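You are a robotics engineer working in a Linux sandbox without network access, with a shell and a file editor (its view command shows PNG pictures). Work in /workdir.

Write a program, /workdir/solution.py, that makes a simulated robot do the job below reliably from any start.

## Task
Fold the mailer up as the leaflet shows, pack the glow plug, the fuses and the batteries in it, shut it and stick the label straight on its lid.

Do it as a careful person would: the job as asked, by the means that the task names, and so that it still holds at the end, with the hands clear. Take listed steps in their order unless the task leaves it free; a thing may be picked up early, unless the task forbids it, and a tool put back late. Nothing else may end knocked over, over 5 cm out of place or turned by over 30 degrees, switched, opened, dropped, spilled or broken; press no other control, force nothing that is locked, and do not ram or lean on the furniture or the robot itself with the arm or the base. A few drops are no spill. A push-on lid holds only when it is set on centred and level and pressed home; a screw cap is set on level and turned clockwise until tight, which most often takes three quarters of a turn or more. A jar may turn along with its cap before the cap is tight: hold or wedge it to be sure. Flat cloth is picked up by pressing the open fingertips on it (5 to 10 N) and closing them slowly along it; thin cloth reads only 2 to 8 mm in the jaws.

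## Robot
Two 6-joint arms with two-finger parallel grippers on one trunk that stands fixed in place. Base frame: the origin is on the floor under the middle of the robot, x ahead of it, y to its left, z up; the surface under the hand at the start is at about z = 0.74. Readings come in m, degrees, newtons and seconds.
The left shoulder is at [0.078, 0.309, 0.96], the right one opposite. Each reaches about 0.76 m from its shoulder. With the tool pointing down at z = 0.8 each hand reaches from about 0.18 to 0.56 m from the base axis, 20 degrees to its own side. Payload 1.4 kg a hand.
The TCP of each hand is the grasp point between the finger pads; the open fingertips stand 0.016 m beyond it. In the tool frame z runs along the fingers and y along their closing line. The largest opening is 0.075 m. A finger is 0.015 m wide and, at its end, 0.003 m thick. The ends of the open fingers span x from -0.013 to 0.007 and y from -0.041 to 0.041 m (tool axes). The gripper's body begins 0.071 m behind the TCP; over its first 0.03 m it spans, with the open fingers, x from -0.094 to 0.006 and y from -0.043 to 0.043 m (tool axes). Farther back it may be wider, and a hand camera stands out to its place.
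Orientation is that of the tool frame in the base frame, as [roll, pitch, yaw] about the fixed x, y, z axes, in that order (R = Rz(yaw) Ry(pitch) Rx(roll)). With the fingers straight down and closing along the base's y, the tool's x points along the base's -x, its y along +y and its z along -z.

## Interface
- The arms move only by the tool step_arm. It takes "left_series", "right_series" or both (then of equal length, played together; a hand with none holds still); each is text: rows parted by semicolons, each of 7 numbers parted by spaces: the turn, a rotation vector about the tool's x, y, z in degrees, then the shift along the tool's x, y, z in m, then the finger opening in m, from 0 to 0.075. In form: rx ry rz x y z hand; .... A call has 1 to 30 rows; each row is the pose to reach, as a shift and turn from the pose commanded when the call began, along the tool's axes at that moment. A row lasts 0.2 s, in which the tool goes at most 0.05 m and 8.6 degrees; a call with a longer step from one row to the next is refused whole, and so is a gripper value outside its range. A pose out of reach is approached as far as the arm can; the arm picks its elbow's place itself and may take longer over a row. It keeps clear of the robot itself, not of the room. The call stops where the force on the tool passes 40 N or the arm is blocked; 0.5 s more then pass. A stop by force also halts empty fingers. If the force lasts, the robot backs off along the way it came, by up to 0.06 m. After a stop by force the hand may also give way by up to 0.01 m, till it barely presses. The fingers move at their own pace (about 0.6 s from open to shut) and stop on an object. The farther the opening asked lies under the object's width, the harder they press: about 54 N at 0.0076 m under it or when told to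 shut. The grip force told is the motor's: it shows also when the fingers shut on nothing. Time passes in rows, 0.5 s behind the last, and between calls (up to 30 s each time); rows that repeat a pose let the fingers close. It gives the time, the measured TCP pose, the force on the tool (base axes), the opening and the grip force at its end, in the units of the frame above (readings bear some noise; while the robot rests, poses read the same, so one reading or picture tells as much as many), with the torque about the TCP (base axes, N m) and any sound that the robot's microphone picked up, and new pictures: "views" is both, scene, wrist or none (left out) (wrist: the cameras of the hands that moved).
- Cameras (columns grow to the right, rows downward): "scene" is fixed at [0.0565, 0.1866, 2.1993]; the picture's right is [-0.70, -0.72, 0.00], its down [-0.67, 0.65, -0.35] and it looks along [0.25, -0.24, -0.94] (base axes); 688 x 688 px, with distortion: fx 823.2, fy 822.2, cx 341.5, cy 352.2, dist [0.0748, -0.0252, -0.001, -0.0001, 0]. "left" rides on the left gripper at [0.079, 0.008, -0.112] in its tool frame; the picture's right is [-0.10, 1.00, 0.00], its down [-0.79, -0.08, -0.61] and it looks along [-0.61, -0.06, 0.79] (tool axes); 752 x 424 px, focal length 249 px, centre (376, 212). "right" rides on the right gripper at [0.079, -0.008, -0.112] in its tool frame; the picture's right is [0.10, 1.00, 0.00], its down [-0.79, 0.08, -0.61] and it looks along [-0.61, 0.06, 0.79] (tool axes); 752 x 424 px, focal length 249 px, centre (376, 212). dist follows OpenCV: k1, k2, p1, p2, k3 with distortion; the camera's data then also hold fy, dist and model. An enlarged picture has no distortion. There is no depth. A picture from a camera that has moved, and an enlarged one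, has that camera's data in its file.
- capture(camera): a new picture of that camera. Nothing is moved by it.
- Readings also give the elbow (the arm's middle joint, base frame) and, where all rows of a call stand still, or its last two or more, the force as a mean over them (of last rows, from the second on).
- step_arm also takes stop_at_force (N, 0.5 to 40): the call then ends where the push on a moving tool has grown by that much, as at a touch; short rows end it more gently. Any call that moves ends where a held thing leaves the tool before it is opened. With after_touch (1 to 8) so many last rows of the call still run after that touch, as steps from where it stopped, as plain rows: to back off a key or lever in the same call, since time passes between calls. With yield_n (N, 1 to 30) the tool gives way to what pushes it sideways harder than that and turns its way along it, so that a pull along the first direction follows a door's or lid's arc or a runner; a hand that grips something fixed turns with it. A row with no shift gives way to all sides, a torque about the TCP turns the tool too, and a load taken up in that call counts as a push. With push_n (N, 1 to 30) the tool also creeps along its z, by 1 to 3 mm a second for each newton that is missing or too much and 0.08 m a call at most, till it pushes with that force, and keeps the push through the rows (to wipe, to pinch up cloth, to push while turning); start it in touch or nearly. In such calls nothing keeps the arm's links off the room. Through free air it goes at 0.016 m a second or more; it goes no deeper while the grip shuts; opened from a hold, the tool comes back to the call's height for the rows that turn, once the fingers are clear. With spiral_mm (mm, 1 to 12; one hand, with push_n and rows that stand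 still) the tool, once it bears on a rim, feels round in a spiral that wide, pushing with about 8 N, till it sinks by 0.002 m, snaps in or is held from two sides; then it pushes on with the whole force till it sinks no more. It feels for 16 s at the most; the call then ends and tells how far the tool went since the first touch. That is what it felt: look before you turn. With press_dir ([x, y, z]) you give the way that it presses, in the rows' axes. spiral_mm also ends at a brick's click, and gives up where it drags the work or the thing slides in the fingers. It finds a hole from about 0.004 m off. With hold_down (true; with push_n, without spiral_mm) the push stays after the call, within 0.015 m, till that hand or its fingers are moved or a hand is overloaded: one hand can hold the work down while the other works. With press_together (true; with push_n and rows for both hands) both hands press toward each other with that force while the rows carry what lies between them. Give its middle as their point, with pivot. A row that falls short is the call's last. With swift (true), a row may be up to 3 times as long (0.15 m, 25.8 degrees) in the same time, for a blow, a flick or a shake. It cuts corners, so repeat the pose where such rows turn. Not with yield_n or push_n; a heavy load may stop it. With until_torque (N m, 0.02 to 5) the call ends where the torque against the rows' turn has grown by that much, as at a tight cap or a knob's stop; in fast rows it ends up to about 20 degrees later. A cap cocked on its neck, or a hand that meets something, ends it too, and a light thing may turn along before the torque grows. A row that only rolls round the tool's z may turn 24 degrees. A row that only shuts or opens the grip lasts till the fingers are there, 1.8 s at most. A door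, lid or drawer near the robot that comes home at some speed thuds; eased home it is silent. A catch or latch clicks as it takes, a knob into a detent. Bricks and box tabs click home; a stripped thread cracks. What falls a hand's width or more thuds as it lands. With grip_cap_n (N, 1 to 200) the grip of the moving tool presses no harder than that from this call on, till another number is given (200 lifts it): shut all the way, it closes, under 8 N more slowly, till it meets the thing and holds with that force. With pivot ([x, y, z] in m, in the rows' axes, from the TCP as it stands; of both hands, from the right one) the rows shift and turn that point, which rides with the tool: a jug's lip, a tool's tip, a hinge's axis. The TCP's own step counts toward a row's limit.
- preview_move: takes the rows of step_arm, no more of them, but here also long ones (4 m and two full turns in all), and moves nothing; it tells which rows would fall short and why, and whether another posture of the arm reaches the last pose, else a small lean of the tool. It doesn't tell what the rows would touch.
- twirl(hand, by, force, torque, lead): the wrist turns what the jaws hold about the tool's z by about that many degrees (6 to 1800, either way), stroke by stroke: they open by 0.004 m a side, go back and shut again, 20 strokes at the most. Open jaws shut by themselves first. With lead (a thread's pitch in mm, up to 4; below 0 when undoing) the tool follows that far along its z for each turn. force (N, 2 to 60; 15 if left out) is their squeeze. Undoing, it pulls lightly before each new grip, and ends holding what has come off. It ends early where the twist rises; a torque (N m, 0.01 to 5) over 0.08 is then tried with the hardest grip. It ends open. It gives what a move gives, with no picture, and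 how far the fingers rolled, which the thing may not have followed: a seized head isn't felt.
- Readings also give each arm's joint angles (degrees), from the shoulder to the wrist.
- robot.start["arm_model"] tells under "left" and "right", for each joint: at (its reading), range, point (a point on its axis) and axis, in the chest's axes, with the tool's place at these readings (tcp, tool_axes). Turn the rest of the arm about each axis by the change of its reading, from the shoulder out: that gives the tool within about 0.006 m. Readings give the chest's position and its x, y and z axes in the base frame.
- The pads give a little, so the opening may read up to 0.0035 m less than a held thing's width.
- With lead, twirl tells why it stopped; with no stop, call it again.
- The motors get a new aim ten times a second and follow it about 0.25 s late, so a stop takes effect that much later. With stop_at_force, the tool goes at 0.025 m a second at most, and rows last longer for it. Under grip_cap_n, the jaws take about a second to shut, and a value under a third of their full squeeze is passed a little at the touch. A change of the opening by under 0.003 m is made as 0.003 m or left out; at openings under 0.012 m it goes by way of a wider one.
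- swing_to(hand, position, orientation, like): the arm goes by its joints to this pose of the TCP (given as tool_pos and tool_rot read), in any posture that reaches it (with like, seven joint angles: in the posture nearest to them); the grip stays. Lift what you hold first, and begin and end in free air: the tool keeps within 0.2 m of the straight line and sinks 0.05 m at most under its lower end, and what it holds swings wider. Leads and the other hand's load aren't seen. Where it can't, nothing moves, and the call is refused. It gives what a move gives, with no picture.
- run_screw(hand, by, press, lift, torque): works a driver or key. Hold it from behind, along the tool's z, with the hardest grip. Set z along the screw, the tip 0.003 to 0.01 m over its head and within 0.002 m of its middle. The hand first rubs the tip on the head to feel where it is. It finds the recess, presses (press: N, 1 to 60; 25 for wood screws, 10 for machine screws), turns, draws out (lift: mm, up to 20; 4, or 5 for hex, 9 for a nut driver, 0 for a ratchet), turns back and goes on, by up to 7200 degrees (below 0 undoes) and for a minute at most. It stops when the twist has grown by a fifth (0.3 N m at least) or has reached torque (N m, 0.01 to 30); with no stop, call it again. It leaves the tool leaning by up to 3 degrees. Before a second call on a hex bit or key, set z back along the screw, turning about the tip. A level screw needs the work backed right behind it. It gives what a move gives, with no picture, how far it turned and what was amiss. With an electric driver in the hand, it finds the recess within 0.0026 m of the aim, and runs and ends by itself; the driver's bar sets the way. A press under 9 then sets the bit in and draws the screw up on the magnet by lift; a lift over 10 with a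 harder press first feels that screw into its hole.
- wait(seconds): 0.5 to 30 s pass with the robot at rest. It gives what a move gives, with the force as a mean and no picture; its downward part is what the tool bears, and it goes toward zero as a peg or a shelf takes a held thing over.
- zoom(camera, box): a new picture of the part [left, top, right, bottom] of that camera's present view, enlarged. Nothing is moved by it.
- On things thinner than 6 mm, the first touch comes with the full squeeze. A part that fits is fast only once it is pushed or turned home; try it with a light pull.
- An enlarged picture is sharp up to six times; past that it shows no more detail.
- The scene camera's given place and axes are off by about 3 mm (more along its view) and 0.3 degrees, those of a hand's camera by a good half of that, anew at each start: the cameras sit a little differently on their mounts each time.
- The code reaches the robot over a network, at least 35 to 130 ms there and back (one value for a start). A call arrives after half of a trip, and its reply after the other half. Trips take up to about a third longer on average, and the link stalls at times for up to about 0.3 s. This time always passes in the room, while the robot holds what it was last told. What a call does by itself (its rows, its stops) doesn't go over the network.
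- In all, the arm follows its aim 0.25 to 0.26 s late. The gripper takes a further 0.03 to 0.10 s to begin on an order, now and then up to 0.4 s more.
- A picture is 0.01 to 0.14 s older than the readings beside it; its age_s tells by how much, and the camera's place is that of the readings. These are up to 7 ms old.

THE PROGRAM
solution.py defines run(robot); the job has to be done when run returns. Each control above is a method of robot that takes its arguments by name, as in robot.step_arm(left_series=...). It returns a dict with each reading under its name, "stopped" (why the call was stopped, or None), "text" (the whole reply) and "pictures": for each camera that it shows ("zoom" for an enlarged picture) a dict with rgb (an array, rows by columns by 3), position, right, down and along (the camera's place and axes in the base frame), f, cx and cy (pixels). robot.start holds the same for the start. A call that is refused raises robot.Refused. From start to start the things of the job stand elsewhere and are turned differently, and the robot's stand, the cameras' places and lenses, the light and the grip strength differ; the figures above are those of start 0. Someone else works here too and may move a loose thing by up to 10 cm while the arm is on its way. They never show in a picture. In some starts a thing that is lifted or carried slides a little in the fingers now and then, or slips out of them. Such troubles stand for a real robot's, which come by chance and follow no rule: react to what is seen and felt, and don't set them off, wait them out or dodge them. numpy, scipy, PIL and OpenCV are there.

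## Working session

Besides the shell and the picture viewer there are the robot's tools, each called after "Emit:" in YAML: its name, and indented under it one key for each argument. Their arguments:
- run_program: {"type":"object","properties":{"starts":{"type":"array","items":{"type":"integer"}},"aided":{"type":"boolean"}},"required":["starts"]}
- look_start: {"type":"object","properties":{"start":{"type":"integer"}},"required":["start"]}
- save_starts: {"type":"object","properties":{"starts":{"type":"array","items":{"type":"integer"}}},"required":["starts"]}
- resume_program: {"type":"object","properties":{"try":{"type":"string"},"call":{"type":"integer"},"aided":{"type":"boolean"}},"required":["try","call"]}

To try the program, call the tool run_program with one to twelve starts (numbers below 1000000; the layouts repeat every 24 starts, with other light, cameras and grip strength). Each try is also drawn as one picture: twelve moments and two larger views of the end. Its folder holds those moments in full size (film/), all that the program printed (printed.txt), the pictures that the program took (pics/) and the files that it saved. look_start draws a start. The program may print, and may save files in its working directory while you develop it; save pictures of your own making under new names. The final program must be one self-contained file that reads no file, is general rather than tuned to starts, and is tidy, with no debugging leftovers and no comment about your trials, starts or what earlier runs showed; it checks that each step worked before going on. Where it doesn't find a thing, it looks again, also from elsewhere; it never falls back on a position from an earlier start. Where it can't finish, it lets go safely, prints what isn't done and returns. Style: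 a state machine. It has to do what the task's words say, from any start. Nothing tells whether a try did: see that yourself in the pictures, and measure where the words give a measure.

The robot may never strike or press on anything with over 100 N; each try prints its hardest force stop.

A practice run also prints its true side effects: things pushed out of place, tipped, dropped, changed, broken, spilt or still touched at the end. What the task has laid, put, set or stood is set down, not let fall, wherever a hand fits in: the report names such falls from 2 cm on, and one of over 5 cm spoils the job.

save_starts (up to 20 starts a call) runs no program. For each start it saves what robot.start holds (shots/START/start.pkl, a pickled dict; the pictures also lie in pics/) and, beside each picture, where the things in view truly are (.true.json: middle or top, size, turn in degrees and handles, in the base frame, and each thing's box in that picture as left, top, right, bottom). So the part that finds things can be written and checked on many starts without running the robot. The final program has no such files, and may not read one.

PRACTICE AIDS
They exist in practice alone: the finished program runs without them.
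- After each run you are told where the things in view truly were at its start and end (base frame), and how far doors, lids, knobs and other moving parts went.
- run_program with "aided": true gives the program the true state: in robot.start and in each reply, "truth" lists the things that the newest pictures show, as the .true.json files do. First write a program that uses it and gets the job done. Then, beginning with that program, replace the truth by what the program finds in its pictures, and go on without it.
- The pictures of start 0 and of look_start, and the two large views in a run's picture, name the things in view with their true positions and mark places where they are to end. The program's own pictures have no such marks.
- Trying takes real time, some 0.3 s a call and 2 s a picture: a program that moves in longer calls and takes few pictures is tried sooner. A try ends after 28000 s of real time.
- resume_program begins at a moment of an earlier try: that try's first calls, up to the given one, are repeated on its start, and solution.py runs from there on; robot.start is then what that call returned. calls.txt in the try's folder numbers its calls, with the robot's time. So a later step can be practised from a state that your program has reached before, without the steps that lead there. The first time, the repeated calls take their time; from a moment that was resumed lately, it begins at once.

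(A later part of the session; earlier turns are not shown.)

```bash
cd /workdir; cat src/40_skills.py
```

```text
# ---------------------------------------------------------------- skills

HOLD = 22           # the force with which a hand holds the mailer down
DRAG = 10           # that with which a fingertip bears on what it drags
CLAMPED = 81        # at this angle of the front and the back wall, their ears still clear a side that is not yet raised
FLAP_STOP = 116     # at this angle the flap meets the folded wings


def shelf_distance(X):
    """How near points come to the shelf that the robot's arms stand on."""
    return np.max([X[:, 0] - 155, abs(X[:, 1]) - 425, X[:, 2] - 170], 0).min()


def apart(X, Y):
    return cKDTree(X).query(Y)[0].min()


def longest(tracks):
    """Of hands, each with a track, the first with the longest one."""
    arm, track = max(tracks, key=lambda entry: len(entry[1]))
    if len(track) < 2:
        raise Trouble('the mailer is out of reach')
    return arm, track


class Worker:
    """The movements that the job is made of. Poses are given in the mailer's frame."""

    def __init__(self, robot):
        self.rig = Rig(robot)
        self.left, self.right = self.rig.arms['left'], self.rig.arms['right']
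        self.hand = {1: self.right, -1: self.left}
        self.mailer = Tracker(self.rig)
        self.angles = self.mailer.angles
        self.cartons, self.label = goods(), Label()
        self.things = self.cartons + [self.label]
        self.tabs = Counter()               # by a side's sign: how many of its two tabs have clicked home
        self.front_enough = 70              # the angle that the front wall has to keep
        self.wings_enough = 86              # from this angle on, a wing is expected to slip inside its wall
        self.near, self.far = 348, 625      # from where to where ahead of the robot the table is known to be free

    def at(self, T):
        return self.mailer.M @ T

    def way(self, v):
        return self.mailer.M[:3, :3] @ v

    def where(self, arm):
        return inv(self.mailer.M) @ arm.true_pose()

    @staticmethod
    def up(arm, height):
        """The path on which a hand eases off and rises to a height."""
        path = Path(arm).by(NO_FORCE, rows=1 + int(np.linalg.norm(arm.force) > 8))
        rise = height - path.pose[2, 3]
        return path.by(UP * rise, within=np.inf) if rise > 3 else path

    def room(self, X, but=None):
        """How near points come to the robot's own shelf or the things on the table."""
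        things = [thing.distance(X).min() for thing in self.things if thing.T is not None and thing is not but]
        return min([shelf_distance(X)] + things)

    def clearance(self, arm, poses, shape=None, but=None):
        """How near a hand in these poses comes to the mailer or to anything else."""
        X = np.vstack([arm.body(T, shape) for T in poses])
        return min(self.room(X, but), card_distance(self.angles, apply(inv(self.mailer.M), X)))

    def other(self, arm):
        return self.left if arm is self.right else self.right

    def nearest_first(self):
        return (self.left, self.right) if self.mailer.M[1, 3] > 0 else (self.right, self.left)

    def route(self, arm, T, height=80, alone=True):
        """A path that rises to a height and goes on to a pose of the base frame, by a detour where it must."""
        other = self.other(arm).body(self.other(arm).true_pose())

        def room(poses):
            hands = [apart(arm.body(step), other) - 14 for step in poses if alone]
            return min([self.clearance(arm, poses)] + hands)

        start = self.up(arm, height).pose
        enough = min(22, room([start, T]) - 3)
        detours = [(0, 0, 0), (0, 0, 70), (-70, 0, 30), (-110, 0, 90), (-40, 0, 150), (0, 90 * arm.side, 20), self.way([0, -110, 0])]
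        hub = pose([330, 260 * arm.side, 150], blend(start, T, 0.5)[:3, :3])
        ways = [(start, shifted(start, a), *via, shifted(T, b), T) for a in detours for b in detours for via in ([], [hub])]
        paths = []
        for way in sorted(ways, key=lambda way: sum(gap(*leg)[0] for leg in zip(way, way[1:]))):
            path = self.up(arm, height).grip(0)
            first = len(path.rows) - 1
            if all(max(gap(start, step)) <= 1 or arm.posture(step) is not None for step in way):
                for step in way:
                    if max(gap(path.pose, step)) > 1.5:
                        path.swing(step)
                paths.append((room([arm.forward(row[0]) for row in path.rows[first:]]), path))
                if paths[-1][0] >= enough:
                    break
        LOG(*['   !route', arm.name, max(p[0] for p in paths), enough, start[:3, 3], T[:3, 3], who()]) if paths and max(p[0] for p in paths) < enough else 0
        if not paths:
            raise OutOfReach(arm)
        return max(paths, key=lambda entry: entry[0])[1]

    def go(self, *goals, height=80, **options):
        """Takes hands to poses of the base frame. One waits for the other as long as it takes to keep them apart."""
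        paths = [self.route(arm, T, height, len(goals) == 1) for arm, T in goals]
        if len(paths) == 2:
            tracks = [[path.arm.body(path.arm.forward(row[0])) for row in path.rows] for path in paths]

            def merit(delay):
                n = max(map(len, tracks)) + abs(delay)
                rows = [np.clip(np.arange(n) - max(0, way * delay), 0, len(track) - 1) for track, way in zip(tracks, (1, -1))]
                return min(45, *[apart(tracks[0][i], tracks[1][j]) for i, j in zip(*rows)]) - abs(delay) / 10

            delay = max((0, 4, -4, 9, -9, len(tracks[1]), -len(tracks[0])), key=merit)
            paths[delay < 0].rows[:0] = paths[delay < 0].rows[:1] * abs(delay)
        self.rig.play(*paths, **options)
        self.rig.rest()
        for arm, T in goals:
            if arm.slack or gap(arm.true_pose(), T)[0] > 12:
                LOG('RESYNC', arm.name, arm.slack, (arm.true_pose() - T)[:3, 3])
                self.rig.swing_to(arm, arm.aim - arm.offset)

    def park(self, *arms, beyond=()):
        """Takes hands out to their own sides, beyond the mailer and these poses, from where their cameras overlook it."""
        y = np.clip([T[1, 3] for T in (self.mailer.M, *beyond)], -130, 160)
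        self.go(*[(arm, pose([300, arm.side * (305 + max(arm.side * y)), 190], attitude(165 * arm.side, (150 * arm.side, 12))))
                  for arm in arms])

    def look(self):
        """Checks the mailer's place and creases with the hands' cameras."""
        if not self.mailer.observe(*map(self.rig.picture, HANDS)):
            raise Trouble('the mailer is not to be seen')

    def review(self, *creases):
        """Looks at the whole mailer from both sides, with an open mind about these creases."""
        self.park(self.left, self.right)
        self.mailer.expect({name: self.angles[name] for name in creases}, UNSURE)
        self.look()

    def approach(self, height, *goals, **options):
        """Takes hands to this height above their places and looks; again if the mailer has been moved."""
        for _ in range(3):
            before = self.mailer.M
            self.go(*[(arm, self.at(raised(T, height))) for arm, T in goals], height=max(height, 80), **options)
            self.look()
            if max(gap(before, self.mailer.M)) < 15:
                return
        raise Trouble('the mailer does not lie still')

    def hold(self, arm, T, force, against=NO_FORCE):
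        """A hand comes down on the card and presses."""
        def bear(path, load):
            self.rig.play(path.to(T, load, rows=2))
            if abs(arm.true_pose()[2, 3] - T[2, 3]) > 14:
                raise Trouble('the %s hand does not rest on the card' % arm.name)

        T, against = self.at(T), self.way(against)
        bear(Path(arm).grip(0).to(shifted(T, UP * 12), rows=3).dwell().to(T, -UP * 2, rows=2).dwell(), (against - UP * force) / 2)
        excess = np.clip(arm.felt[2] - force / 2, -4, 10)
        bear(Path(arm), against - UP * (force - excess))
        REP('hold', arm)

    def pinch(self, arm, T, depth=45, force=30):
        """Takes a panel between the fingers."""
        self.rig.play(Path(arm).grip(30).to(self.at(shifted(T, -T[:3, 2] * depth)), rows=2).to(self.at(T), step=15))
        self.rig.settle(arm, self.at(T), 2.5)
        self.rig.play(Path(arm).grip(0).dwell(3), grip_cap_n=force)
        REP('pinched', arm)
        if arm.width < 1:
            raise Trouble('the fingers missed the card')

    def unpinch(self, arm):
        path = Path(arm).to(arm.true_pose(), rows=2).grip(30).dwell(3)
        self.rig.play(path.by(-path.pose[:3, 2] * 60), grip_cap_n=200)

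    def clamp(self, arm, sign):
        """Takes hold of the front and the back wall by the ears at one side, and draws them nearly upright."""
        bias = 1
        for _ in range(6):
            walls = np.array([self.angles[name] for name in WALLS])
            reach = next((r for r in range(35, 45) if on_ears(self.angles, sign, r)[1] < OPEN), 45)
            path = Path(arm)
            for t in np.r_[0, 0, np.linspace(0, 1, 9)]:
                T, opening = on_ears({**self.angles, **dict(zip(WALLS, walls + t * (CLAMPED + 2 - walls)))}, sign, reach)
                above = not path.rows
                path.grip(opening).to(self.at(shifted(T, [0, bias, 10 * above])), -UP * min(18, 2 * len(path.rows)), rows=1 + 2 * above)
            self.rig.play(path.dwell())
            self.mailer.expect(dict.fromkeys(WALLS, CLAMPED), UNSURE)
            self.look()
            REP('clamped r%d est %.1f %.1f' % (reach, self.angles['front'], self.angles['back']), arm)
            front, back = (self.angles[name] for name in WALLS)
            if reach < 39 and abs(front - back) < 7 and abs(front + back - 2 * CLAMPED) < 14:
                return
            bias += np.clip(0.25 * (front - back), -2.5, 2.5) * (reach < 39)
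            self.rig.play(self.up(arm, 80))
            self.mailer.expect({name: min(self.angles[name], 76) for name in WALLS}, 6)
            self.look()
        raise Trouble('the front and the back wall do not come upright')

    def set_walls(self, move, goal):
        """The holding hand takes the front and the back wall from where they were last seen to this angle."""
        holder, wanted = self.hand[-move.sign], dict.fromkeys(WALLS, goal)
        if move.holding == 'pinch':
            self.rig.play(Path(holder).by(NO_FORCE, force=self.way([0, goal - 90, -16]), rows=2))
            return
        now, then = (ear_spots(angles, -move.sign) for angles in (self.angles, {**self.angles, **wanted}))
        spans = [(back - front)[1:] for front, back in (now, then)]
        R = turn(np.array([np.clip(bearing(spans[1]) - bearing(spans[0]), -6, 6), 0, 0]))
        T = self.at(pose(then.mean(0) - R @ now.mean(0), R) @ inv(self.mailer.M) @ holder.forward(holder.aim))
        change = np.linalg.norm(spans[1]) - np.linalg.norm(spans[0])
        LOG('   set_walls roll %.1f change %.1f' % (bearing(spans[1]) - bearing(spans[0]), change))
        opening = max(holder.opening + change * (abs(change) > 1.5), 13)
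        self.rig.play(Path(holder).grip(opening).to(T, holder.force, rows=3).dwell())
        self.mailer.expect(wanted, 5)

    def withdraw(self, height, *arms):
        self.rig.play(*[self.up(arm, height) for arm in arms])
        self.look()

    def touch(self, move):
        """One hand holds the mailer, and the other comes against the card where the bend begins."""
        arm, holder, bend = self.hand[move.sign], self.hand[-move.sign], move.bend
        touch, aside = bend.pose(bend.start), bend.aside(bend.start)
        above, beside = move.above, move.beside
        if move.holding == 'pinch':
            self.park(arm)
            self.approach(90, (holder, move.held))
            self.pinch(holder, move.held)
            self.rig.play(Path(holder).to(holder.true_pose(), -UP * 16, rows=2))
            self.approach(80, (arm, above))
        elif move.holding == 'clamp':
            self.approach(90, (holder, move.held), (arm, above))
            self.clamp(holder, -move.sign)
        else:
            self.approach(80, (holder, move.held), (arm, above))
            self.hold(holder, move.held, np.clip(4.5 * bend.push, 19, HOLD), aside * min(6, 2 + bend.inward))
        self.mailer.expect({name: self.angles[name] for name in bend.outcome(bend.start)}, 5)
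        self.mailer.expect({bend.crease: bend.start}, UNSURE)
        height = touch[2, 3] - standing(touch[:3, :3], 0, 0, 0, bend.opening(bend.start))[2, 3]
        down = -UP * np.interp(height, [0, 3], [3.5 if isinstance(bend, Lift) else 1, 0])
        path = Path(arm).grip(bend.opening(bend.start)).to(self.at(above)).to(self.at(blend(above, beside, 0.75)))
        self.rig.play(path.to(self.at(beside), down, rows=2).to(self.at(touch), down - self.way(aside) * bend.inward, rows=3).dwell())
        error = self.where(arm)[:3, 3] - touch[:3, 3]
        LOG('touch', bend.crease, error, 'F', self.mailer.M[:3, :3].T @ arm.felt)
        if isinstance(bend, Lift):
            bend.shift += np.clip(error, -6, 6)
        elif np.linalg.norm(error) > 15:
            raise Trouble('the fingers did not get behind the ' + bend.panel)

    def follow(self, arm, bend, start, goal):
        path = Path(arm)
        for angle in np.linspace(start, goal, int((goal - start) / 11) + 2)[1:]:
            path.grip(bend.opening(angle)).to(self.at(bend.pose(angle)), self.way(bend.force(angle)), 10 if isinstance(bend, Lift) else 30)
        return path

    def stroke(self, arm, bend, goal):
        """Bends a crease towards the goal, harder while the fingers lag behind, and tells the angle reached."""
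        angles = np.arange(bend.start, goal + 30)
        places = np.array([bend.pose(angle)[:3, 3] for angle in angles])
        marks = [bend.start] + [mark for mark in bend.marks if bend.start + 20 < mark < goal - 12] + [goal] * 4
        for start, mark in zip(marks, marks[1:]):
            self.rig.play(self.follow(arm, bend, start, mark))
            here = self.where(arm)[:3, 3]
            misses = np.linalg.norm(places - here, axis=1)
            reached = angles[misses.argmin()]
            REP('   stroke %.0f/%.0f off %.0f push %.1f out %.1f' % (reached, mark, misses.min(), bend.push, bend.outward), arm)
            if misses.min() > 32 or reached > goal - 2 - bend.inward / 2:
                break
            along, across = bend.directions(reached)
            bend.push += np.clip(0.2 * (bend.pose(mark)[:3, 3] - here) @ across, -1, 2)
            if reached > 50:
                bend.outward += np.clip(0.2 * (places[misses.argmin()] - here) @ along, -1, 2.5)
        return reached

    def release(self, arm, bend, angle):
        """The fingers go back with the card until it stays, and get clear of it."""
        path, rest = Path(arm), bend.left_at(angle)
        for step in np.linspace(angle, rest, int((angle - rest) / 15) + 2)[1:]:
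            path.to(self.at(shifted(bend.pose(step), bend.aside(step) * 12 * isinstance(bend, Lift))))
< truncated lines 282-335 >
...self.follow(arm, roll, roll.start, 90))
        self.set_walls(move, 88)
        self.rig.play(self.follow(arm, roll, 90, 155))
        if any(self.curl(move, goal) for goal in (88, 86.5, 89)):
            self.rig.play(self.follow(arm, roll, 220, move.goal).dwell())
            REP('rolled', arm)
            self.set_walls(move, 90.5)
            self.mailer.expect({roll.crease: 57, roll.top: 50, roll.panel: 62}, UNSURE)
            self.lock(arm, move.sign)
        else:
            self.mailer.expect({roll.crease: min(50, self.angles[roll.crease]), roll.top: 45, roll.panel: 15}, UNSURE)
        self.rig.play(self.up(arm, 80 if self.tabs[move.sign] else 125))
        REP('up', arm)
        self.let_off(move)

    def curl(self, move, goal):
        """Turns the inner wall down between the front and the back wall, set to this angle. Tells whether it has passed.

        If these lean in, it lands on them; if they lean out, their ears stand in its way.
        """
        arm, roll = self.hand[move.sign], move.bend
        for _ in range(2):
            self.mailer.expect({name: roll.angles(155)[name] for name in (roll.crease, roll.top, roll.panel)}, 10)
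            self.mailer.expect({SIDES[move.sign] + ear: 90 for ear in (' front ear', ' back ear')}, 5)
            self.look()
            REP('at155 est %.1f %.1f' % (self.angles['front'], self.angles['back']), arm, self.hand[-move.sign])
            if self.angles[roll.crease] < 70:
                return False
            if max(abs(self.angles[name] - goal) for name in WALLS) < 2:
                break
            self.set_walls(move, goal)
        self.rig.play(self.follow(arm, roll, 155, 220).dwell(2))
        REP('curled', arm)
        if self.where(arm)[2, 3] < roll.pose(220)[2, 3] + 13:
            return True
        self.rig.play(Path(arm).grip(roll.opening(155)).to(self.at(roll.pose(155)), rows=4))
        return False

    def lock(self, arm, sign):
        """Fingers astride a rolled side work at it until its tabs click home, and open."""
        place = np.minimum(arm.true_pose()[:3, 3], [np.inf, np.inf, 20])
        for pinch in (8, 6, 10, 5, 8):
            self.squeeze(arm, sign, place)
            if 4 < arm.width < 11:
                self.mailer.expect(double_wall(sign), 0)
                if self.tabs[sign] + self.rig.clicks < 2:
                    self.draw_down(arm, pinch)
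            if arm.width < 4 or self.rig.clicks:
                break
            path = Path(arm).to(arm.true_pose()).grip(arm.width + 6).dwell()
            self.rig.play(path.by(UP * (20 - path.pose[2, 3]), step=5).dwell() if path.pose[2, 3] > 27 else path)
        self.count_tabs(sign)
        self.rig.play(Path(arm).to(arm.true_pose(), rows=2).grip(arm.width + 22).dwell(2), grip_cap_n=200)

    def count_tabs(self, sign):
        """Puts the clicks down to a side's tabs. Two of them lock it, and two locked sides the walls between them."""
        self.tabs[sign] += self.rig.clicks
        self.rig.clicks = 0
        if self.tabs[sign]:
            self.mailer.know(double_wall(sign), 3 * (self.tabs[sign] < 2))
        if min(self.tabs[1], self.tabs[-1]) >= 2:
            self.mailer.know(dict.fromkeys(WALLS, 90), 0)

    def squeeze(self, arm, sign, place):
        """Shuts a double wall. The hand rocks outward meanwhile, which lifts the tabs over the base."""
        inward, outward, upright = (pose(place, self.way(leaning(31, lean, sign))) for lean in (-7, 4, 0))
        self.rig.play(Path(arm).to(inward, step=10).grip(0).dwell(2).to(outward, rows=3).dwell().to(upright).dwell(), grip_cap_n=25)
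        REP('squeezed', arm)

    def draw_down(self, arm, pinch):
        """Grips a shut double wall so lightly that the fingers slide down it, and take the inner wall along."""
        self.rig.play(Path(arm).to(arm.true_pose()).grip(arm.width + 4).dwell())
        self.rig.play(Path(arm).grip(0).dwell(4), grip_cap_n=pinch)
        REP('regripped %d' % pinch, arm)
        self.rig.play(Path(arm).by(-UP * 2, force=-UP * 21, rows=5).dwell())
        REP('slid', arm)

    def seat(self, arm, sign, y):
        """Presses a double wall down by its top, which drives its tabs home."""
        T = standing(leaning(28, 0, sign), sign * 88.5, y, WALL + 1)
        self.approach(85, (arm, T))
        self.hold(arm, T, 18)
        self.rig.play(Path(arm).dwell(3))
        self.count_tabs(sign)
        self.withdraw(85, arm)

    def relock(self, arm, sign):
        """Takes a double wall between the fingers again, and works at its tabs."""
        T = pose([sign * 88, 0, 20], leaning(31, 0, sign))
        self.approach(85, (arm, T))
        self.rig.play(Path(arm).grip(36).dwell(3).to(self.at(T), step=15))
        self.lock(arm, sign)
        self.withdraw(90, arm)

    def crease_flap(self, arm, holder, sign):
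        """Takes the flap between the fingers and turns it over as far as the wrist allows."""
        def grasp(lid, flap):
            return self.at(on_flap({**self.angles, 'lid': lid, 'flap': flap}, sign))

        def through(*stages):
            path = Path(arm)
            for lid, flap in between(stages):
                path.to(grasp(lid, flap))
            return path

        T = on_flap(self.angles, sign)
        self.approach(80, (arm, shifted(T, -T[:3, 2] * 55)), (holder, on_wall(-sign)))
        self.hold(holder, on_wall(-sign), 20)
        start = self.angles['lid'], self.angles['flap']
        self.pinch(arm, on_flap(self.angles, sign), 52)
        far = next((flap for flap in range(104, 60, -2) if arm.solve(grasp(-14, flap + 4), arm.aim)[1] < 1), 60)
        self.rig.play(through(start, (-14, far)).dwell(2))
        REP('turned %d' % far, arm)
        self.rig.wait(2)
        self.rig.play(through((-14, far), (0, KEPT * far)))
        self.unpinch(arm)
        self.mailer.expect({'flap': KEPT * far, 'lid': 0}, UNSURE)
        self.withdraw(90, holder)

    def astride(self, arm, sign, panel, *stages):
        """The path through stages of lid angle, flap angle, the hand's lean, its opening, and its push along the lid and down."""
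        path = Path(arm)
        for lid, flap, lean, opening, along, down in between(stages):
            T = on_corner({**self.angles, 'lid': lid, 'flap': flap}, sign, lean, opening, panel)
            path.grip(opening).to(self.at(T), self.way([0, sin(lid), -cos(lid)]) * along - UP * down)
        return path

    def tuck(self, arm, holder, sign):
        """Pinches the corner of lid and flap, and brings it down so that the flap goes in behind the front wall."""
        def over(height):
            return shifted(on_corner(self.angles, sign, 11 + height / 3, 50, 'flap'), UP * height)

        self.approach(85, (arm, over(30)), (holder, on_wall(-sign)))
        self.hold(holder, on_wall(-sign), 20)
        lid, flap = self.angles['lid'], self.angles['flap']
        self.rig.play(Path(arm).grip(50).to(self.at(over(15)), rows=3))
        self.rig.settle(arm, self.at(over(15)), 2)
        self.rig.play(Path(arm).to(self.at(over(0)), -UP, rows=2))
        REP('landed', arm)
        low = 76, FLAP_STOP, 42, 39, 3.5, 3
        lids = np.maximum([5, 8, 14, 24, 45], lid - np.array([4, 7, 8, 6, 0]))
        leans = np.interp(lids, [5, 14, 24, 45, 76], [10, 3, 0, 15, 42])
        stages = zip(lids, (flap + 15, 95, FLAP_STOP, FLAP_STOP, FLAP_STOP), leans, (50, 50, 44, 39, 39), (5, 6, 7, 7, 5), (0, 0, 0, 0, 1))
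        self.rig.play(self.astride(arm, sign, 'flap', (lid, flap, 11, 50, 1, 0), *stages, low), grip_cap_n=15)
        REP('over', arm)
        if gap(arm.true_pose(), arm.forward(arm.aim))[0] > 25:
            self.wings_enough = max(self.wings_enough, min(self.angles[side + ' wing'] for side in SIDES.values()) + 3)
            raise Trouble('a wing does not go in')
        self.rig.play(self.up(holder, 110))
        home = (77, 105, 18, 42, 0, 3), (80, 95, 15, 58, 0, 4), (91, 90, 15, 58, 0, 14)
        self.rig.play(self.astride(arm, sign, 'lid', low, *home).dwell(3), grip_cap_n=200)
        self.rig.play(self.up(arm, 140))
        self.mailer.expect({'lid': 88, 'flap': 90}, UNSURE)
        self.review()

    def passable(self, arm, poses):
        """These poses, up to the first in which a hand cannot work on the mailer."""
        def fits(T):
            home, X = arm.points[0] - T[:3, 3], arm.body(T, UPPER_POINTS)
            return (abs(wrap(bearing(T[:3, 0]) - bearing(home))) < 120 and np.linalg.norm(home[:2]) < 575
                    and X[:, 2].min() > 15 and shelf_distance(X) > 30 and self.room(arm.body(T)) > 12
                    and all(arm.posture(step) is not None for step in (T, raised(T, 90))))

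        return list(takewhile(fits, poses))

    def trail(self, arm, spot, course):
        """The poses in which a fingertip can follow a spot of the mailer along a course, as far as it can."""
        places, best = [apply(M, spot) for M in course], []
        places = list(takewhile(lambda place: place[0] > self.near and np.linalg.norm((place - arm.points[0])[:2]) < 590, places))
        if len(places) < 2:
            return best
        home = bearing(arm.points[0] - places[0])
        for lean, camera in product((22, 36, 10, 50), (0, 50 * arm.side, -50 * arm.side, 95 * arm.side, -95 * arm.side)):
            poses = [standing(attitude(home + camera, (home, lean)), *place) for place in places]
            if len(best) < len(poses) and self.passable(arm, [poses[len(best)]]) and self.clearance(arm, poses[:1], UPPER_POINTS) > 12:
                best = max(best, self.passable(arm, poses), key=len)
        return best

    def land(self, *tracks):
        """Sets shut fingers down, with care, at the starts of their tracks, and presses."""
        self.rig.play(*[Path(arm).grip(0).to(shifted(track[0], UP * 12), rows=3) for arm, track in tracks])
        for arm, track in tracks:
            self.rig.settle(arm, shifted(track[0], UP * 12), 2)
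        self.rig.play(*[Path(arm).to(track[0], -UP * 2, rows=2).to(track[0], -UP * DRAG, rows=3).dwell() for arm, track in tracks])
        LOG('landed', *[((arm.true_pose() - track[0])[:3, 3], arm.felt) for arm, track in tracks])

    def haul(self, *tracks, down=0.0):
        """Hands follow their tracks in step, pressing down with this force, and make up for their lag in the end."""
        paths = [Path(arm) for arm, _ in tracks]
        for path, (_, track) in zip(paths, tracks):
            for A, B in zip(track, track[1:]):
                step = (B - A)[:3, 3]
                path.to(B, down * (0.5 * step / max(np.linalg.norm(step), 8) - UP), 45, rows=2)
        self.rig.play(*[path.dwell() for path in paths])
        for _ in range(2):
            lags = [(arm, (track[-1] - arm.true_pose())[:3, 3] * [1, 1, 0]) for arm, track in tracks]
            REP('hauling lag %s' % [round(np.linalg.norm(lag)) for _, lag in lags], *[arm for arm, _ in lags])
            if not 5 < max(np.linalg.norm(lag) for _, lag in lags) < 40:
                break
            self.rig.play(*[Path(arm).by(lag, force=arm.force, rows=2).dwell() for arm, lag in lags])

    def lift_off(self, *arms):
        """Hands that have slid something relax where they are, and rise."""
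        self.rig.play(*[Path(arm).to(arm.true_pose(), rows=3).by(UP * 80) for arm in arms])

    def reach_for(self, *tracks):
        """Takes hands above the starts of their tracks, and tells how these now lie; none if the mailer has been moved."""
        before = self.mailer.M
        self.approach(90, *[(arm, inv(before) @ track[0]) for arm, track in tracks])
        if max(gap(before, self.mailer.M)) > 20:
            return []
        return [(arm, [self.at(inv(before) @ T) for T in track]) for arm, track in tracks]

    def steer(self, course):
        """Takes the mailer by its front wall along a course of poses, as far as one grip reaches."""
        tracks = [(arm, self.passable(arm, [M @ on_front(self.angles, camera, 18, 15) for M in course]))
                  for camera in (0, 180) for arm in self.nearest_first()]
        arm, track = longest(tracks)
        G = inv(course[0]) @ track[0]
        self.park(self.other(arm), beyond=track)
        if self.reach_for((arm, track)):
            self.pinch(arm, G, force=20)
            held, start = shifted(G, (self.where(arm) - G)[:3, 3] * [1, 1, 0]), arm.true_pose()
            self.haul((arm, [M @ held for M in course[:len(track)]]))
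            self.mailer.follow(held[:3, 3], arm.true_pose()[:3, 3], turn_of((arm.true_pose() @ inv(start))[:3, :3])[2])
            self.unpinch(arm)
            self.look()

    def slide(self, course):
        """Slides the mailer along a straight course with a fingertip, as far as it reaches."""
        spots = sorted(flat_spots(self.angles), key=lambda spot: np.linalg.norm(spot - MIDDLE[:3, 3]))[:6]
        arm, track = longest((arm, self.trail(arm, spot, course)) for spot in spots for arm in self.nearest_first())
        self.park(self.other(arm), beyond=track)
        self.drag_mailer((arm, track))

    def swivel(self, course):
        """Turns the mailer along a course with a fingertip of each hand, as far as they reach. Tells whether they do at all."""
        def clear(ends):
            lines = [np.linspace(arm.points[0], T[:3, 3], 12)[:, :2] for arm, T in zip(arms, ends)]
            return apart(*lines) > 170 and apart(*[arm.body(T) for arm, T in zip(arms, ends)]) > 60

        def leverage(steps):
            return (len(steps) - 1) * gap(*steps[0])[0] if steps else 0

        arms, best = (self.left, self.right), []
        pairs = product(*[[self.trail(arm, spot, course[:9]) for spot in flat_spots(self.angles)] for arm in arms])
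        for steps in sorted((list(zip(*pair)) for pair in pairs), key=leverage, reverse=True):
            if leverage(steps) > leverage(best):
                best = max(best, list(takewhile(clear, steps)), key=leverage)
        if best:
            self.drag_mailer(*zip(arms, zip(*best)))
        return bool(best)

    def drag_mailer(self, *tracks):
        """Fingertips drag the mailer along their tracks. It slips a little under them."""
        LOG('tracks', *[(arm.name, (inv(self.mailer.M) @ track[0])[:2, 3], track[0][:2, 3], track[-1][:2, 3], len(track), round(bearing(track[0][:3, 0])), round(np.degrees(np.arccos(-track[0][2, 2])))) for arm, track in tracks])
        if tracks := self.reach_for(*tracks):
            self.land(*tracks)
            before = np.array([arm.true_pose()[:3, 3] for arm, _ in tracks])
            self.haul(*tracks, down=DRAG)
            after = before + 0.8 * ([arm.true_pose()[:3, 3] for arm, _ in tracks] - before)
            twist = wrap(bearing(after[-1] - after[0]) - bearing(before[-1] - before[0]))
            self.mailer.follow(apply(inv(self.mailer.M), before.mean(0)), after.mean(0), twist)
            LOG('hauled', self.mailer.x[24:27], true_place())
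            self.lift_off(*[arm for arm, _ in tracks])
            self.look()
```

```bash
cd /workdir; sed -n 278,340p src/40_skills.py; cat src/45_goods.py
```

```text
        """The fingers go back with the card until it stays, and get clear of it."""
        path, rest = Path(arm), bend.left_at(angle)
        for step in np.linspace(angle, rest, int((angle - rest) / 15) + 2)[1:]:
            path.to(self.at(shifted(bend.pose(step), bend.aside(step) * 12 * isinstance(bend, Lift))))
        self.mailer.expect(bend.outcome(angle), 6)
        self.rig.play(path.by(self.way(bend.aside(rest)) * 12).by(-path.pose[:3, 2] * 55))

    def fold(self, move):
        """Bends a crease past the angle at which it is to stay, lets it set, and looks at it."""
        arm = self.hand[move.sign]
        self.touch(move)
        reached = self.stroke(arm, move.bend, move.goal)
        if move.goal > 60:
            self.rig.wait(3)
            REP('   dwell', arm)
        self.release(arm, move.bend, reached)
        self.let_off(move)

    def let_off(self, move):
        """Both hands rise from the mailer after a move, and look at it."""
        arm, holder = self.hand[move.sign], self.hand[-move.sign]
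        if move.holding == 'pinch':
            self.rig.play(self.up(arm, 90))
            self.unpinch(holder)
        self.withdraw(90, arm, holder)

    def prise(self, move, aside):
        """Presses on the card, draws the other finger in to a flat panel's edge, and tips the hand back."""
        arm, bend = self.hand[move.sign], move.bend
        bend.first = shifted(bend.first, [aside, 0, 0])
        self.park(self.other(arm))
        self.approach(50, (arm, bend.first))
        T, rest = self.at(bend.first), bend.left_at(move.goal)
        self.rig.play(Path(arm).grip(OPEN).to(shifted(T, UP * 8), rows=3))
        self.rig.settle(arm, shifted(T, UP * 8))
        for _ in range(4):
            self.rig.play(Path(arm).to(T, -UP * 2, rows=2).to(T, -UP * 16, rows=3).dwell())
            self.rig.play(Path(arm).grip(OPEN - 13).dwell(3), grip_cap_n=25)
            REP('prise', arm)
            bend.first, bend.width = pose(self.where(arm)[:3, 3], bend.first[:3, :3]), arm.width
            path = Path(arm).grip(40).dwell(2)
            for angle in np.linspace(bend.start, move.goal, 8)[1:]:
                path.to(self.at(bend.pose(angle)), -UP * 18)
            self.rig.play(path.dwell(2), grip_cap_n=9)
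            REP('prised', arm)
            if arm.width > 48:      # the edge has not slipped from the finger
                break
            self.rig.play(Path(arm).by(NO_FORCE, force=-UP * 6).grip(OPEN).dwell(3))
        self.mailer.expect({bend.crease: rest}, UNSURE)
        self.rig.play(Path(arm).to(self.at(bend.pose(rest)), -UP * 4).grip(OPEN).dwell(2))
        self.rig.play(Path(arm).by(self.way(AWAY[bend.panel]) * 4).by(UP * 60), grip_cap_n=200)
        self.look()

    def roll(self, move):
        """Raises a side, rolls it in between the front and the back wall, and draws its tabs into their slots."""
        arm, roll = self.hand[move.sign], move.bend
        self.touch(move)
        self.rig.play(self.follow(arm, roll, roll.start, 90))
        self.set_walls(move, 88)
        self.rig.play(self.follow(arm, roll, 90, 155))
        if any(self.curl(move, goal) for goal in (88, 86.5, 89)):
            self.rig.play(self.follow(arm, roll, 220, move.goal).dwell())
            REP('rolled', arm)


# ---------------------------------------------------------------- handling the cartons and the label

GENTLE = 12     # the grip on a carton
OVERVIEW = pose([0, -25, 95], attitude(180, (180, 12), (-90, 16)))
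LABEL_POINTS = np.array([(x, 0, z) for x in (-35, 0, 35) for z in (35, 65)])      # on the label in the fingers
PLACES_TO_SEARCH = [(470, 300), (290, 230), (290, 470), (480, 500), (660, 380), (620, 140)]      # on a hand's own side


def peeling(style):
    """The hand's poses and openings, in the label's frame, stage by stage.

    It looks at the label twice, gets one finger under its free end, lifts that, shuts on it and peels it off.
    """
    def lower_finger_at(tip, opening):
        return pose(tip + across * opening / 2, R), opening

    camera, lean, tilt = style
    R = attitude(camera, (0, lean), (-90, tilt))
    down, across = np.array([0, sin(tilt), -cos(tilt)]), np.array([0, cos(tilt), sin(tilt)])
    grasp, under = np.array([0, -28, 1]), [0, -42, 0] + 17 * down
    return [[(pose(grasp + UP * up - R[:, 2] * back, R), 54)] for back, up in ((40, 42), (28, 9))] + [
        [lower_finger_at(under - 11 * across, 54)],
        [lower_finger_at(under, 54)] + [lower_finger_at(grasp, opening) for opening in (54, 44, 34, 24, 14)],
        [(pose(grasp + v, R), 0) for v in ([0, 0, 0], [0, 0, 15], [0, -8, 35], [0, -30, 62], [0, -42, 100])]]


def laying(style):
    """The poses that lay the label on the lid, far end first. It bends askew over fingertips that lean."""
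    camera, lean, _ = style
    return [flat_pose(0, 0, lean * abs(lean) / 400)
            @ pose([0, 44 - 67 * cos(slope), LID + 1 + 67 * sin(slope)], attitude(camera, (0, lean), (-90, tilt)))
            for slope, tilt in ((49, 45), (35, 48), (20, 50), (4, 52))]


def on_label(x, y):
    return standing(attitude(180, (180, 50)), x, y, LID)


def stood_off(T):
    """The pose from which a hand's camera has a good view of what it is to grasp in this one."""
    return shifted(T, UP * 30 - T[:3, 2] * 55)


BESIDE_LABEL = standing(leaning(25, 30, 1), 70, 0, LID)


class Packer(Worker):
    """Handles the cartons, with the left hand, and the label, with the right one. Their poses are in the base frame."""

    def __init__(self, robot):
        super().__init__(robot)
        self.load = None        # the carton in the left hand, and the hand's pose for setting it on the table

    def spot(self, thing, picture):
        """Notes where a picture just taken shows a thing, and tells whether it does."""
        C = self.mailer.camera(picture)
        T = thing.sight(picture, C)
        LOG('  spot', thing.name, picture.camera, None if T is None else (T[:3, 3], round(bearing(T[:3, 0]))))
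        if T is None or not (180 < T[0, 3] < 850 and abs(T[1, 3]) < 680) or picture.camera != 'scene' and gap(C, T)[0] > 600:
            return False
        thing.T = T @ flat_pose(0, 0, 180) if thing is not self.label and thing.T is not None and T[:3, 0] @ thing.T[:3, 0] < 0 else T
        return True

    def viewpoint(self, arm, place):
        """A free pose from which a hand's camera has this place in the middle of its view, or None."""
        home = bearing(arm.points[0] - place)
        for lean, camera in product((0, 15, 30, 45), (0, 50, -50)):
            R = attitude(home + camera, (home, lean))
            T = pose(place - R[:, 2] * 180, R)
            if arm.posture(T) is not None and self.clearance(arm, [T]) > 25:
                return T
        return None

    def find(self, *things):
        """Seeks things from where the cameras are, and then searches for those that do not show."""
        for camera in ('scene',) + HANDS:
            if things:
                picture = self.rig.picture(camera)
                things = [thing for thing in things if not self.spot(thing, picture)]
        for thing in things:
            self.search(thing)

    def search(self, thing):
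        """Takes a hand's camera over the place where a thing was last seen, and then all over the table, until it shows."""
        arm = self.right if thing is self.label else self.left
        places = [] if thing.T is None else [thing.T[:3, 3]]
        for place in places + [np.array([x, y * arm.side, thing.height]) for x, y in PLACES_TO_SEARCH]:
            if (T := self.viewpoint(arm, place)) is not None:
                self.go((arm, T), height=120)
                if any(self.spot(thing, self.rig.picture(camera)) for camera in (arm.name, 'scene')):
                    return
        raise Trouble('the %s cannot be found' % thing.name)

    def close_in(self, arm, thing, T, opening, height=100):
        """Takes a hand to a pose near a thing and looks at it from there. Tells whether it lies where it was thought to.

        What twice shows only from further off is taken to lie where it shows from there.
        """
        before = thing.T
        self.go((arm, T), height=height)
        self.rig.play(Path(arm).grip(opening).dwell(3 if opening else 1))
        thing.overlooked = 0 if self.spot(thing, self.rig.picture(arm.name)) else thing.overlooked + 1
        if thing.overlooked % 3:
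            self.rig.play(self.up(arm, height))
            self.search(thing)
            return False
        return gap(before, thing.T)[0] < 35 and gap(before, thing.T)[1] < 15

    def dragging(self, carton, way):
        """The poses in which shut fingers can drag a carton along a way, or None."""
        arm = self.left
        home = bearing(arm.points[0] - way[0][:3, 3])
        for lean in (15, 0, 30, 42, 54):
            for camera in (0, 50, -50, 95, -95):
                R = attitude(home + camera, (home, lean))
                poses = [standing(R, *T[:2, 3], carton.size[2]) for T in way]
                keys = [raised(poses[0], 80), *poses[::3], poses[-1], raised(poses[-1], 80)]
                if (all(arm.posture(T) is not None and shelf_distance(arm.body(T)) > 30 for T in keys)
                        and self.clearance(arm, keys, UPPER_POINTS, carton) > 14):
                    return poses
        return None

    def drag(self, carton, poses):
        """Slides a carton over the table with a fingertip that passes these poses."""
        arm, before = self.left, carton.T
        if not self.close_in(arm, carton, raised(poses[0], 75), 0):
            return
        poses = [shifted(T, (carton.T - before)[:3, 3] * [1, 1, 0]) for T in poses]
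        self.land((arm, poses))
        start = arm.true_pose()
        self.haul((arm, poses), down=DRAG)
        carton.T = shifted(carton.T, (arm.true_pose() - start)[:3, 3] * [1, 1, 0])
        LOG('dragged', carton.T[:3, 3], arm.true_pose()[2, 3])
        self.lift_off(arm)
        if not self.spot(carton, self.rig.picture(arm.name)):
            self.find(carton)

    def carton_grasp(self, carton, *places):
        """The best grasp, in its own frame, on a carton in all of these poses; or None if there is none."""
        arm, found = self.left, []
        fingers = np.vstack([finger_points(carton.size[1] + 22)[::3], HAND_POINTS])
        for lean in carton.leans:
            for camera in (0, 180):
                G = standing(attitude(camera, (camera, lean)), 0, 0, 4 - carton.height)
                poses = [shifted(T @ G, UP * z) for T in places for z in (0, 40, 90)] + [stood_off(places[0] @ G)]
                if all(arm.posture(step) is not None for step in poses):
                    found.append((min(self.clearance(arm, poses, fingers, carton), 14), -len(found), G))
        return max(found)[2] if found and max(found)[0] > 6 else None

    def pick(self, carton, G, rest):
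        """Takes hold of a carton. rest is the pose in which it is to be set down if it does not go into the mailer."""
        arm, width = self.left, carton.size[1]
        if not self.close_in(arm, carton, stood_off(carton.T @ G), width + 24):
            return
        T = carton.T @ G
        for z in (22, 0):
            self.rig.play(Path(arm).to(shifted(T, UP * z), rows=3))
            self.rig.settle(arm, shifted(T, UP * z), 2)
        self.rig.play(Path(arm).grip(0).dwell(6), grip_cap_n=GENTLE)
        LOG('gripped', carton.name, arm.width, apply(inv(carton.T), arm.true_pose()[:3, 3]))
        if abs(arm.width - width + 1) > 5:
            raise Trouble('the fingers missed the %s' % carton.name)
        arm.shape = np.vstack([HAND_POINTS, apply(inv(G), carton.corners)])
        self.load, carton.T = (carton, rest @ G), None

    def unload(self, T):
        """Lowers the carton in the hand the last of the way to a pose, and opens the fingers."""
        arm, (carton, _) = self.left, self.load
        self.rig.play(Path(arm).to(T, step=8).by(NO_FORCE, force=-UP * 1.5).dwell(), loaded=True)
        REP('set', arm)
        self.rig.play(Path(arm).to(arm.true_pose()).grip(carton.size[1] + 7).dwell(2))
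        self.load, arm.shape = None, HAND_POINTS

    def put_back(self):
        """Sets the carton in the hand down on the table: at its place, or where there is room near it."""
        arm = self.left
        places = [shifted(self.load[1], [x, y, 0]) for y in (0, 60, 120) for x in (0, -60, 60) if y + self.load[1][1, 3] < 530]
        places = [T for T in places if all(arm.posture(shifted(T, UP * z)) is not None for z in (0, 40))]
        T = max(places or [self.load[1]], key=lambda T: min(10, self.clearance(arm, [T, shifted(T, UP * 40)])))
        self.go((arm, shifted(T, UP * 40)), height=48, loaded=True)
        self.unload(T)
        self.rig.play(self.up(arm, 90))

    def set_in(self):
        """Sets the carton in the hand down at its place in the mailer."""
        arm, (carton, _) = self.left, self.load
        upper = np.vstack([finger_points(carton.size[1] + 6)[400:], UPPER_POINTS])

        def over(T, z):
            return shifted(T, [0, -max(0, z - 26) / 3, z])

        berths = [shifted(T, UP * (CARD + 1 - (arm.shape @ T[2, :3]).min())) for T in carton.berths()]
        T = max(berths, key=lambda T: min(7, self.clearance(arm, [self.at(over(T, z)) for z in range(0, 81, 10)], upper)))
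        self.approach(90, (arm, over(T, 80)), loaded=True)
        for z in (62, 26):
            self.rig.play(Path(arm).to(self.at(over(T, z)), step=12), loaded=True)
            self.rig.settle(arm, self.at(over(T, z)), 2.5, 2)
        self.unload(self.at(T))
        self.rig.play(Path(arm).to(self.at(over(T, 26)), step=13).to(self.at(over(T, 85))))

    def inspect(self):
        """Looks into the mailer, notes which cartons are in it, and tells the pose of the front one if it shows well."""
        self.approach(0, (self.left, OVERVIEW))
        picture = self.rig.picture('left')
        C = inv(self.mailer.M) @ self.mailer.camera(picture)
        for carton in self.cartons:
            carton.packed = carton.shows_inside(picture, C)
        LOG('inside', [carton.packed for carton in self.cartons])
        return self.cartons[0].sight(picture, pose(-UP * CARD) @ C)

    def nudge(self, T):
        """Pushes the carton that has this pose in the mailer towards the front wall."""
        arm, x, y = self.left, np.clip(T[0, 3], -15, 15), min(T[1, 3] + 21, 22)
        behind = standing(attitude(180, (180, 12), (-90, np.interp(y, [0, 18], [20, 28]))), x, y, CARD + 4)
        pushed = standing(attitude(180, (180, 12), (-90, 13)), x, -15, CARD + 4)
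        self.rig.play(Path(arm).to(self.at(shifted(behind, [0, -14, 70]))).to(self.at(shifted(behind, UP * 28)), step=14))
        self.rig.settle(arm, self.at(shifted(behind, UP * 28)), 2)
        self.rig.play(Path(arm).to(self.at(behind), step=8).dwell().to(self.at(pushed), step=6))
        self.rig.settle(arm, self.at(pushed), 3, 2)
        REP('pushed', arm)
        self.rig.play(Path(arm).by(self.way([0, 7, 0])).by(UP * 25).to(self.at(OVERVIEW)))

    def peel(self, style):
        """Takes the label by its free end and peels it off the feeder. Tells whether it has come off."""
        def through(stage, step):
            path = Path(arm)
            for T, opening in stage:
                path.grip(opening).to(label.T @ T, step=step)
            return path

        arm, label = self.right, self.label
        far, near, astride, taking, lifting = peeling(style)
        if not self.close_in(arm, label, label.T @ far[0][0], far[0][1], 150):
            return False
        self.rig.play(through(near, 12))
        self.spot(label, self.rig.picture(arm.name))
        self.rig.play(through(astride, 12))
        self.rig.settle(arm, label.T @ astride[0][0], 2)
        LOG(dev_snap('astride'))
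        self.rig.play(through(taking, 5), grip_cap_n=200)
        LOG(dev_snap('taken'))
        self.rig.play(through(lifting[:1], 4).dwell(3))
        LOG(dev_snap('shut'))
        self.rig.play(through(lifting[1:], 8))
        LOG('peeled', arm.width, dev_snap('peeled'))
        picture = self.rig.picture(arm.name)
        if Label(on_feeder=False).sight(picture, self.mailer.camera(picture)) is not None:
            return False
        arm.shape = np.vstack([HAND_POINTS, LABEL_POINTS])
        return True

    def lay(self, style):
        """Lays the label in the fingers on the lid, and lets it go while the other hand holds it down."""
        arm, holder, poses = self.right, self.left, laying(style)
        self.rig.play(self.up(arm, 160))
        self.approach(0, (arm, shifted(poses[0], UP * 45)), (holder, shifted(on_label(-100, 45), UP * 60)))
        self.rig.play(Path(arm).to(self.at(shifted(poses[0], UP * 8)), rows=3))
        self.rig.settle(arm, self.at(shifted(poses[0], UP * 8)))
        for T in poses:
            self.rig.play(Path(arm).to(self.at(T), step=6))
        REP('laid', arm)
        self.rig.play(Path(holder).to(self.at(shifted(on_label(-8, 36), UP * 25))))
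        self.hold(holder, on_label(-8, 36), 6)
        across = arm.true_pose()[:3, 1]
        path = Path(arm).grip(16).by(8 * across * np.sign(across[2]), rows=2).dwell(2)
        self.rig.play(path.by(self.way([0, -30, 0]), step=6).by(self.way([30, -20, 40])))
        arm.shape = HAND_POINTS

    def smooth(self):
        """Strokes the label down from end to end, while the other hand holds the mailer."""
        arm, holder = self.left, self.right
        self.rig.play(self.up(arm, 85))
        self.approach(85, (arm, on_label(3, 35)), (holder, BESIDE_LABEL))
        self.hold(holder, BESIDE_LABEL, 16)
        self.hold(arm, on_label(3, 35), 7)
        self.rig.play(Path(arm).to(self.at(on_label(3, -36)), self.way([0, -0.5, -7]), step=10).dwell())
        REP('wiped', arm)
        self.withdraw(120, arm, holder)

    def label_on_lid(self):
        """The label's pose in the mailer's frame as the cameras show it on the lid, or None."""
        for camera in HANDS + ('scene',):
            picture = self.rig.picture(camera)
            T = Label(LID, on_feeder=False).sight(picture, inv(self.mailer.M) @ self.mailer.camera(picture))
            LOG('  on lid', camera, None if T is None else (T[:3, 3], bearing(T[:3, 0])))
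            if T is not None and np.linalg.norm(T[:2, 3]) < 90:
                return T
        return None
```

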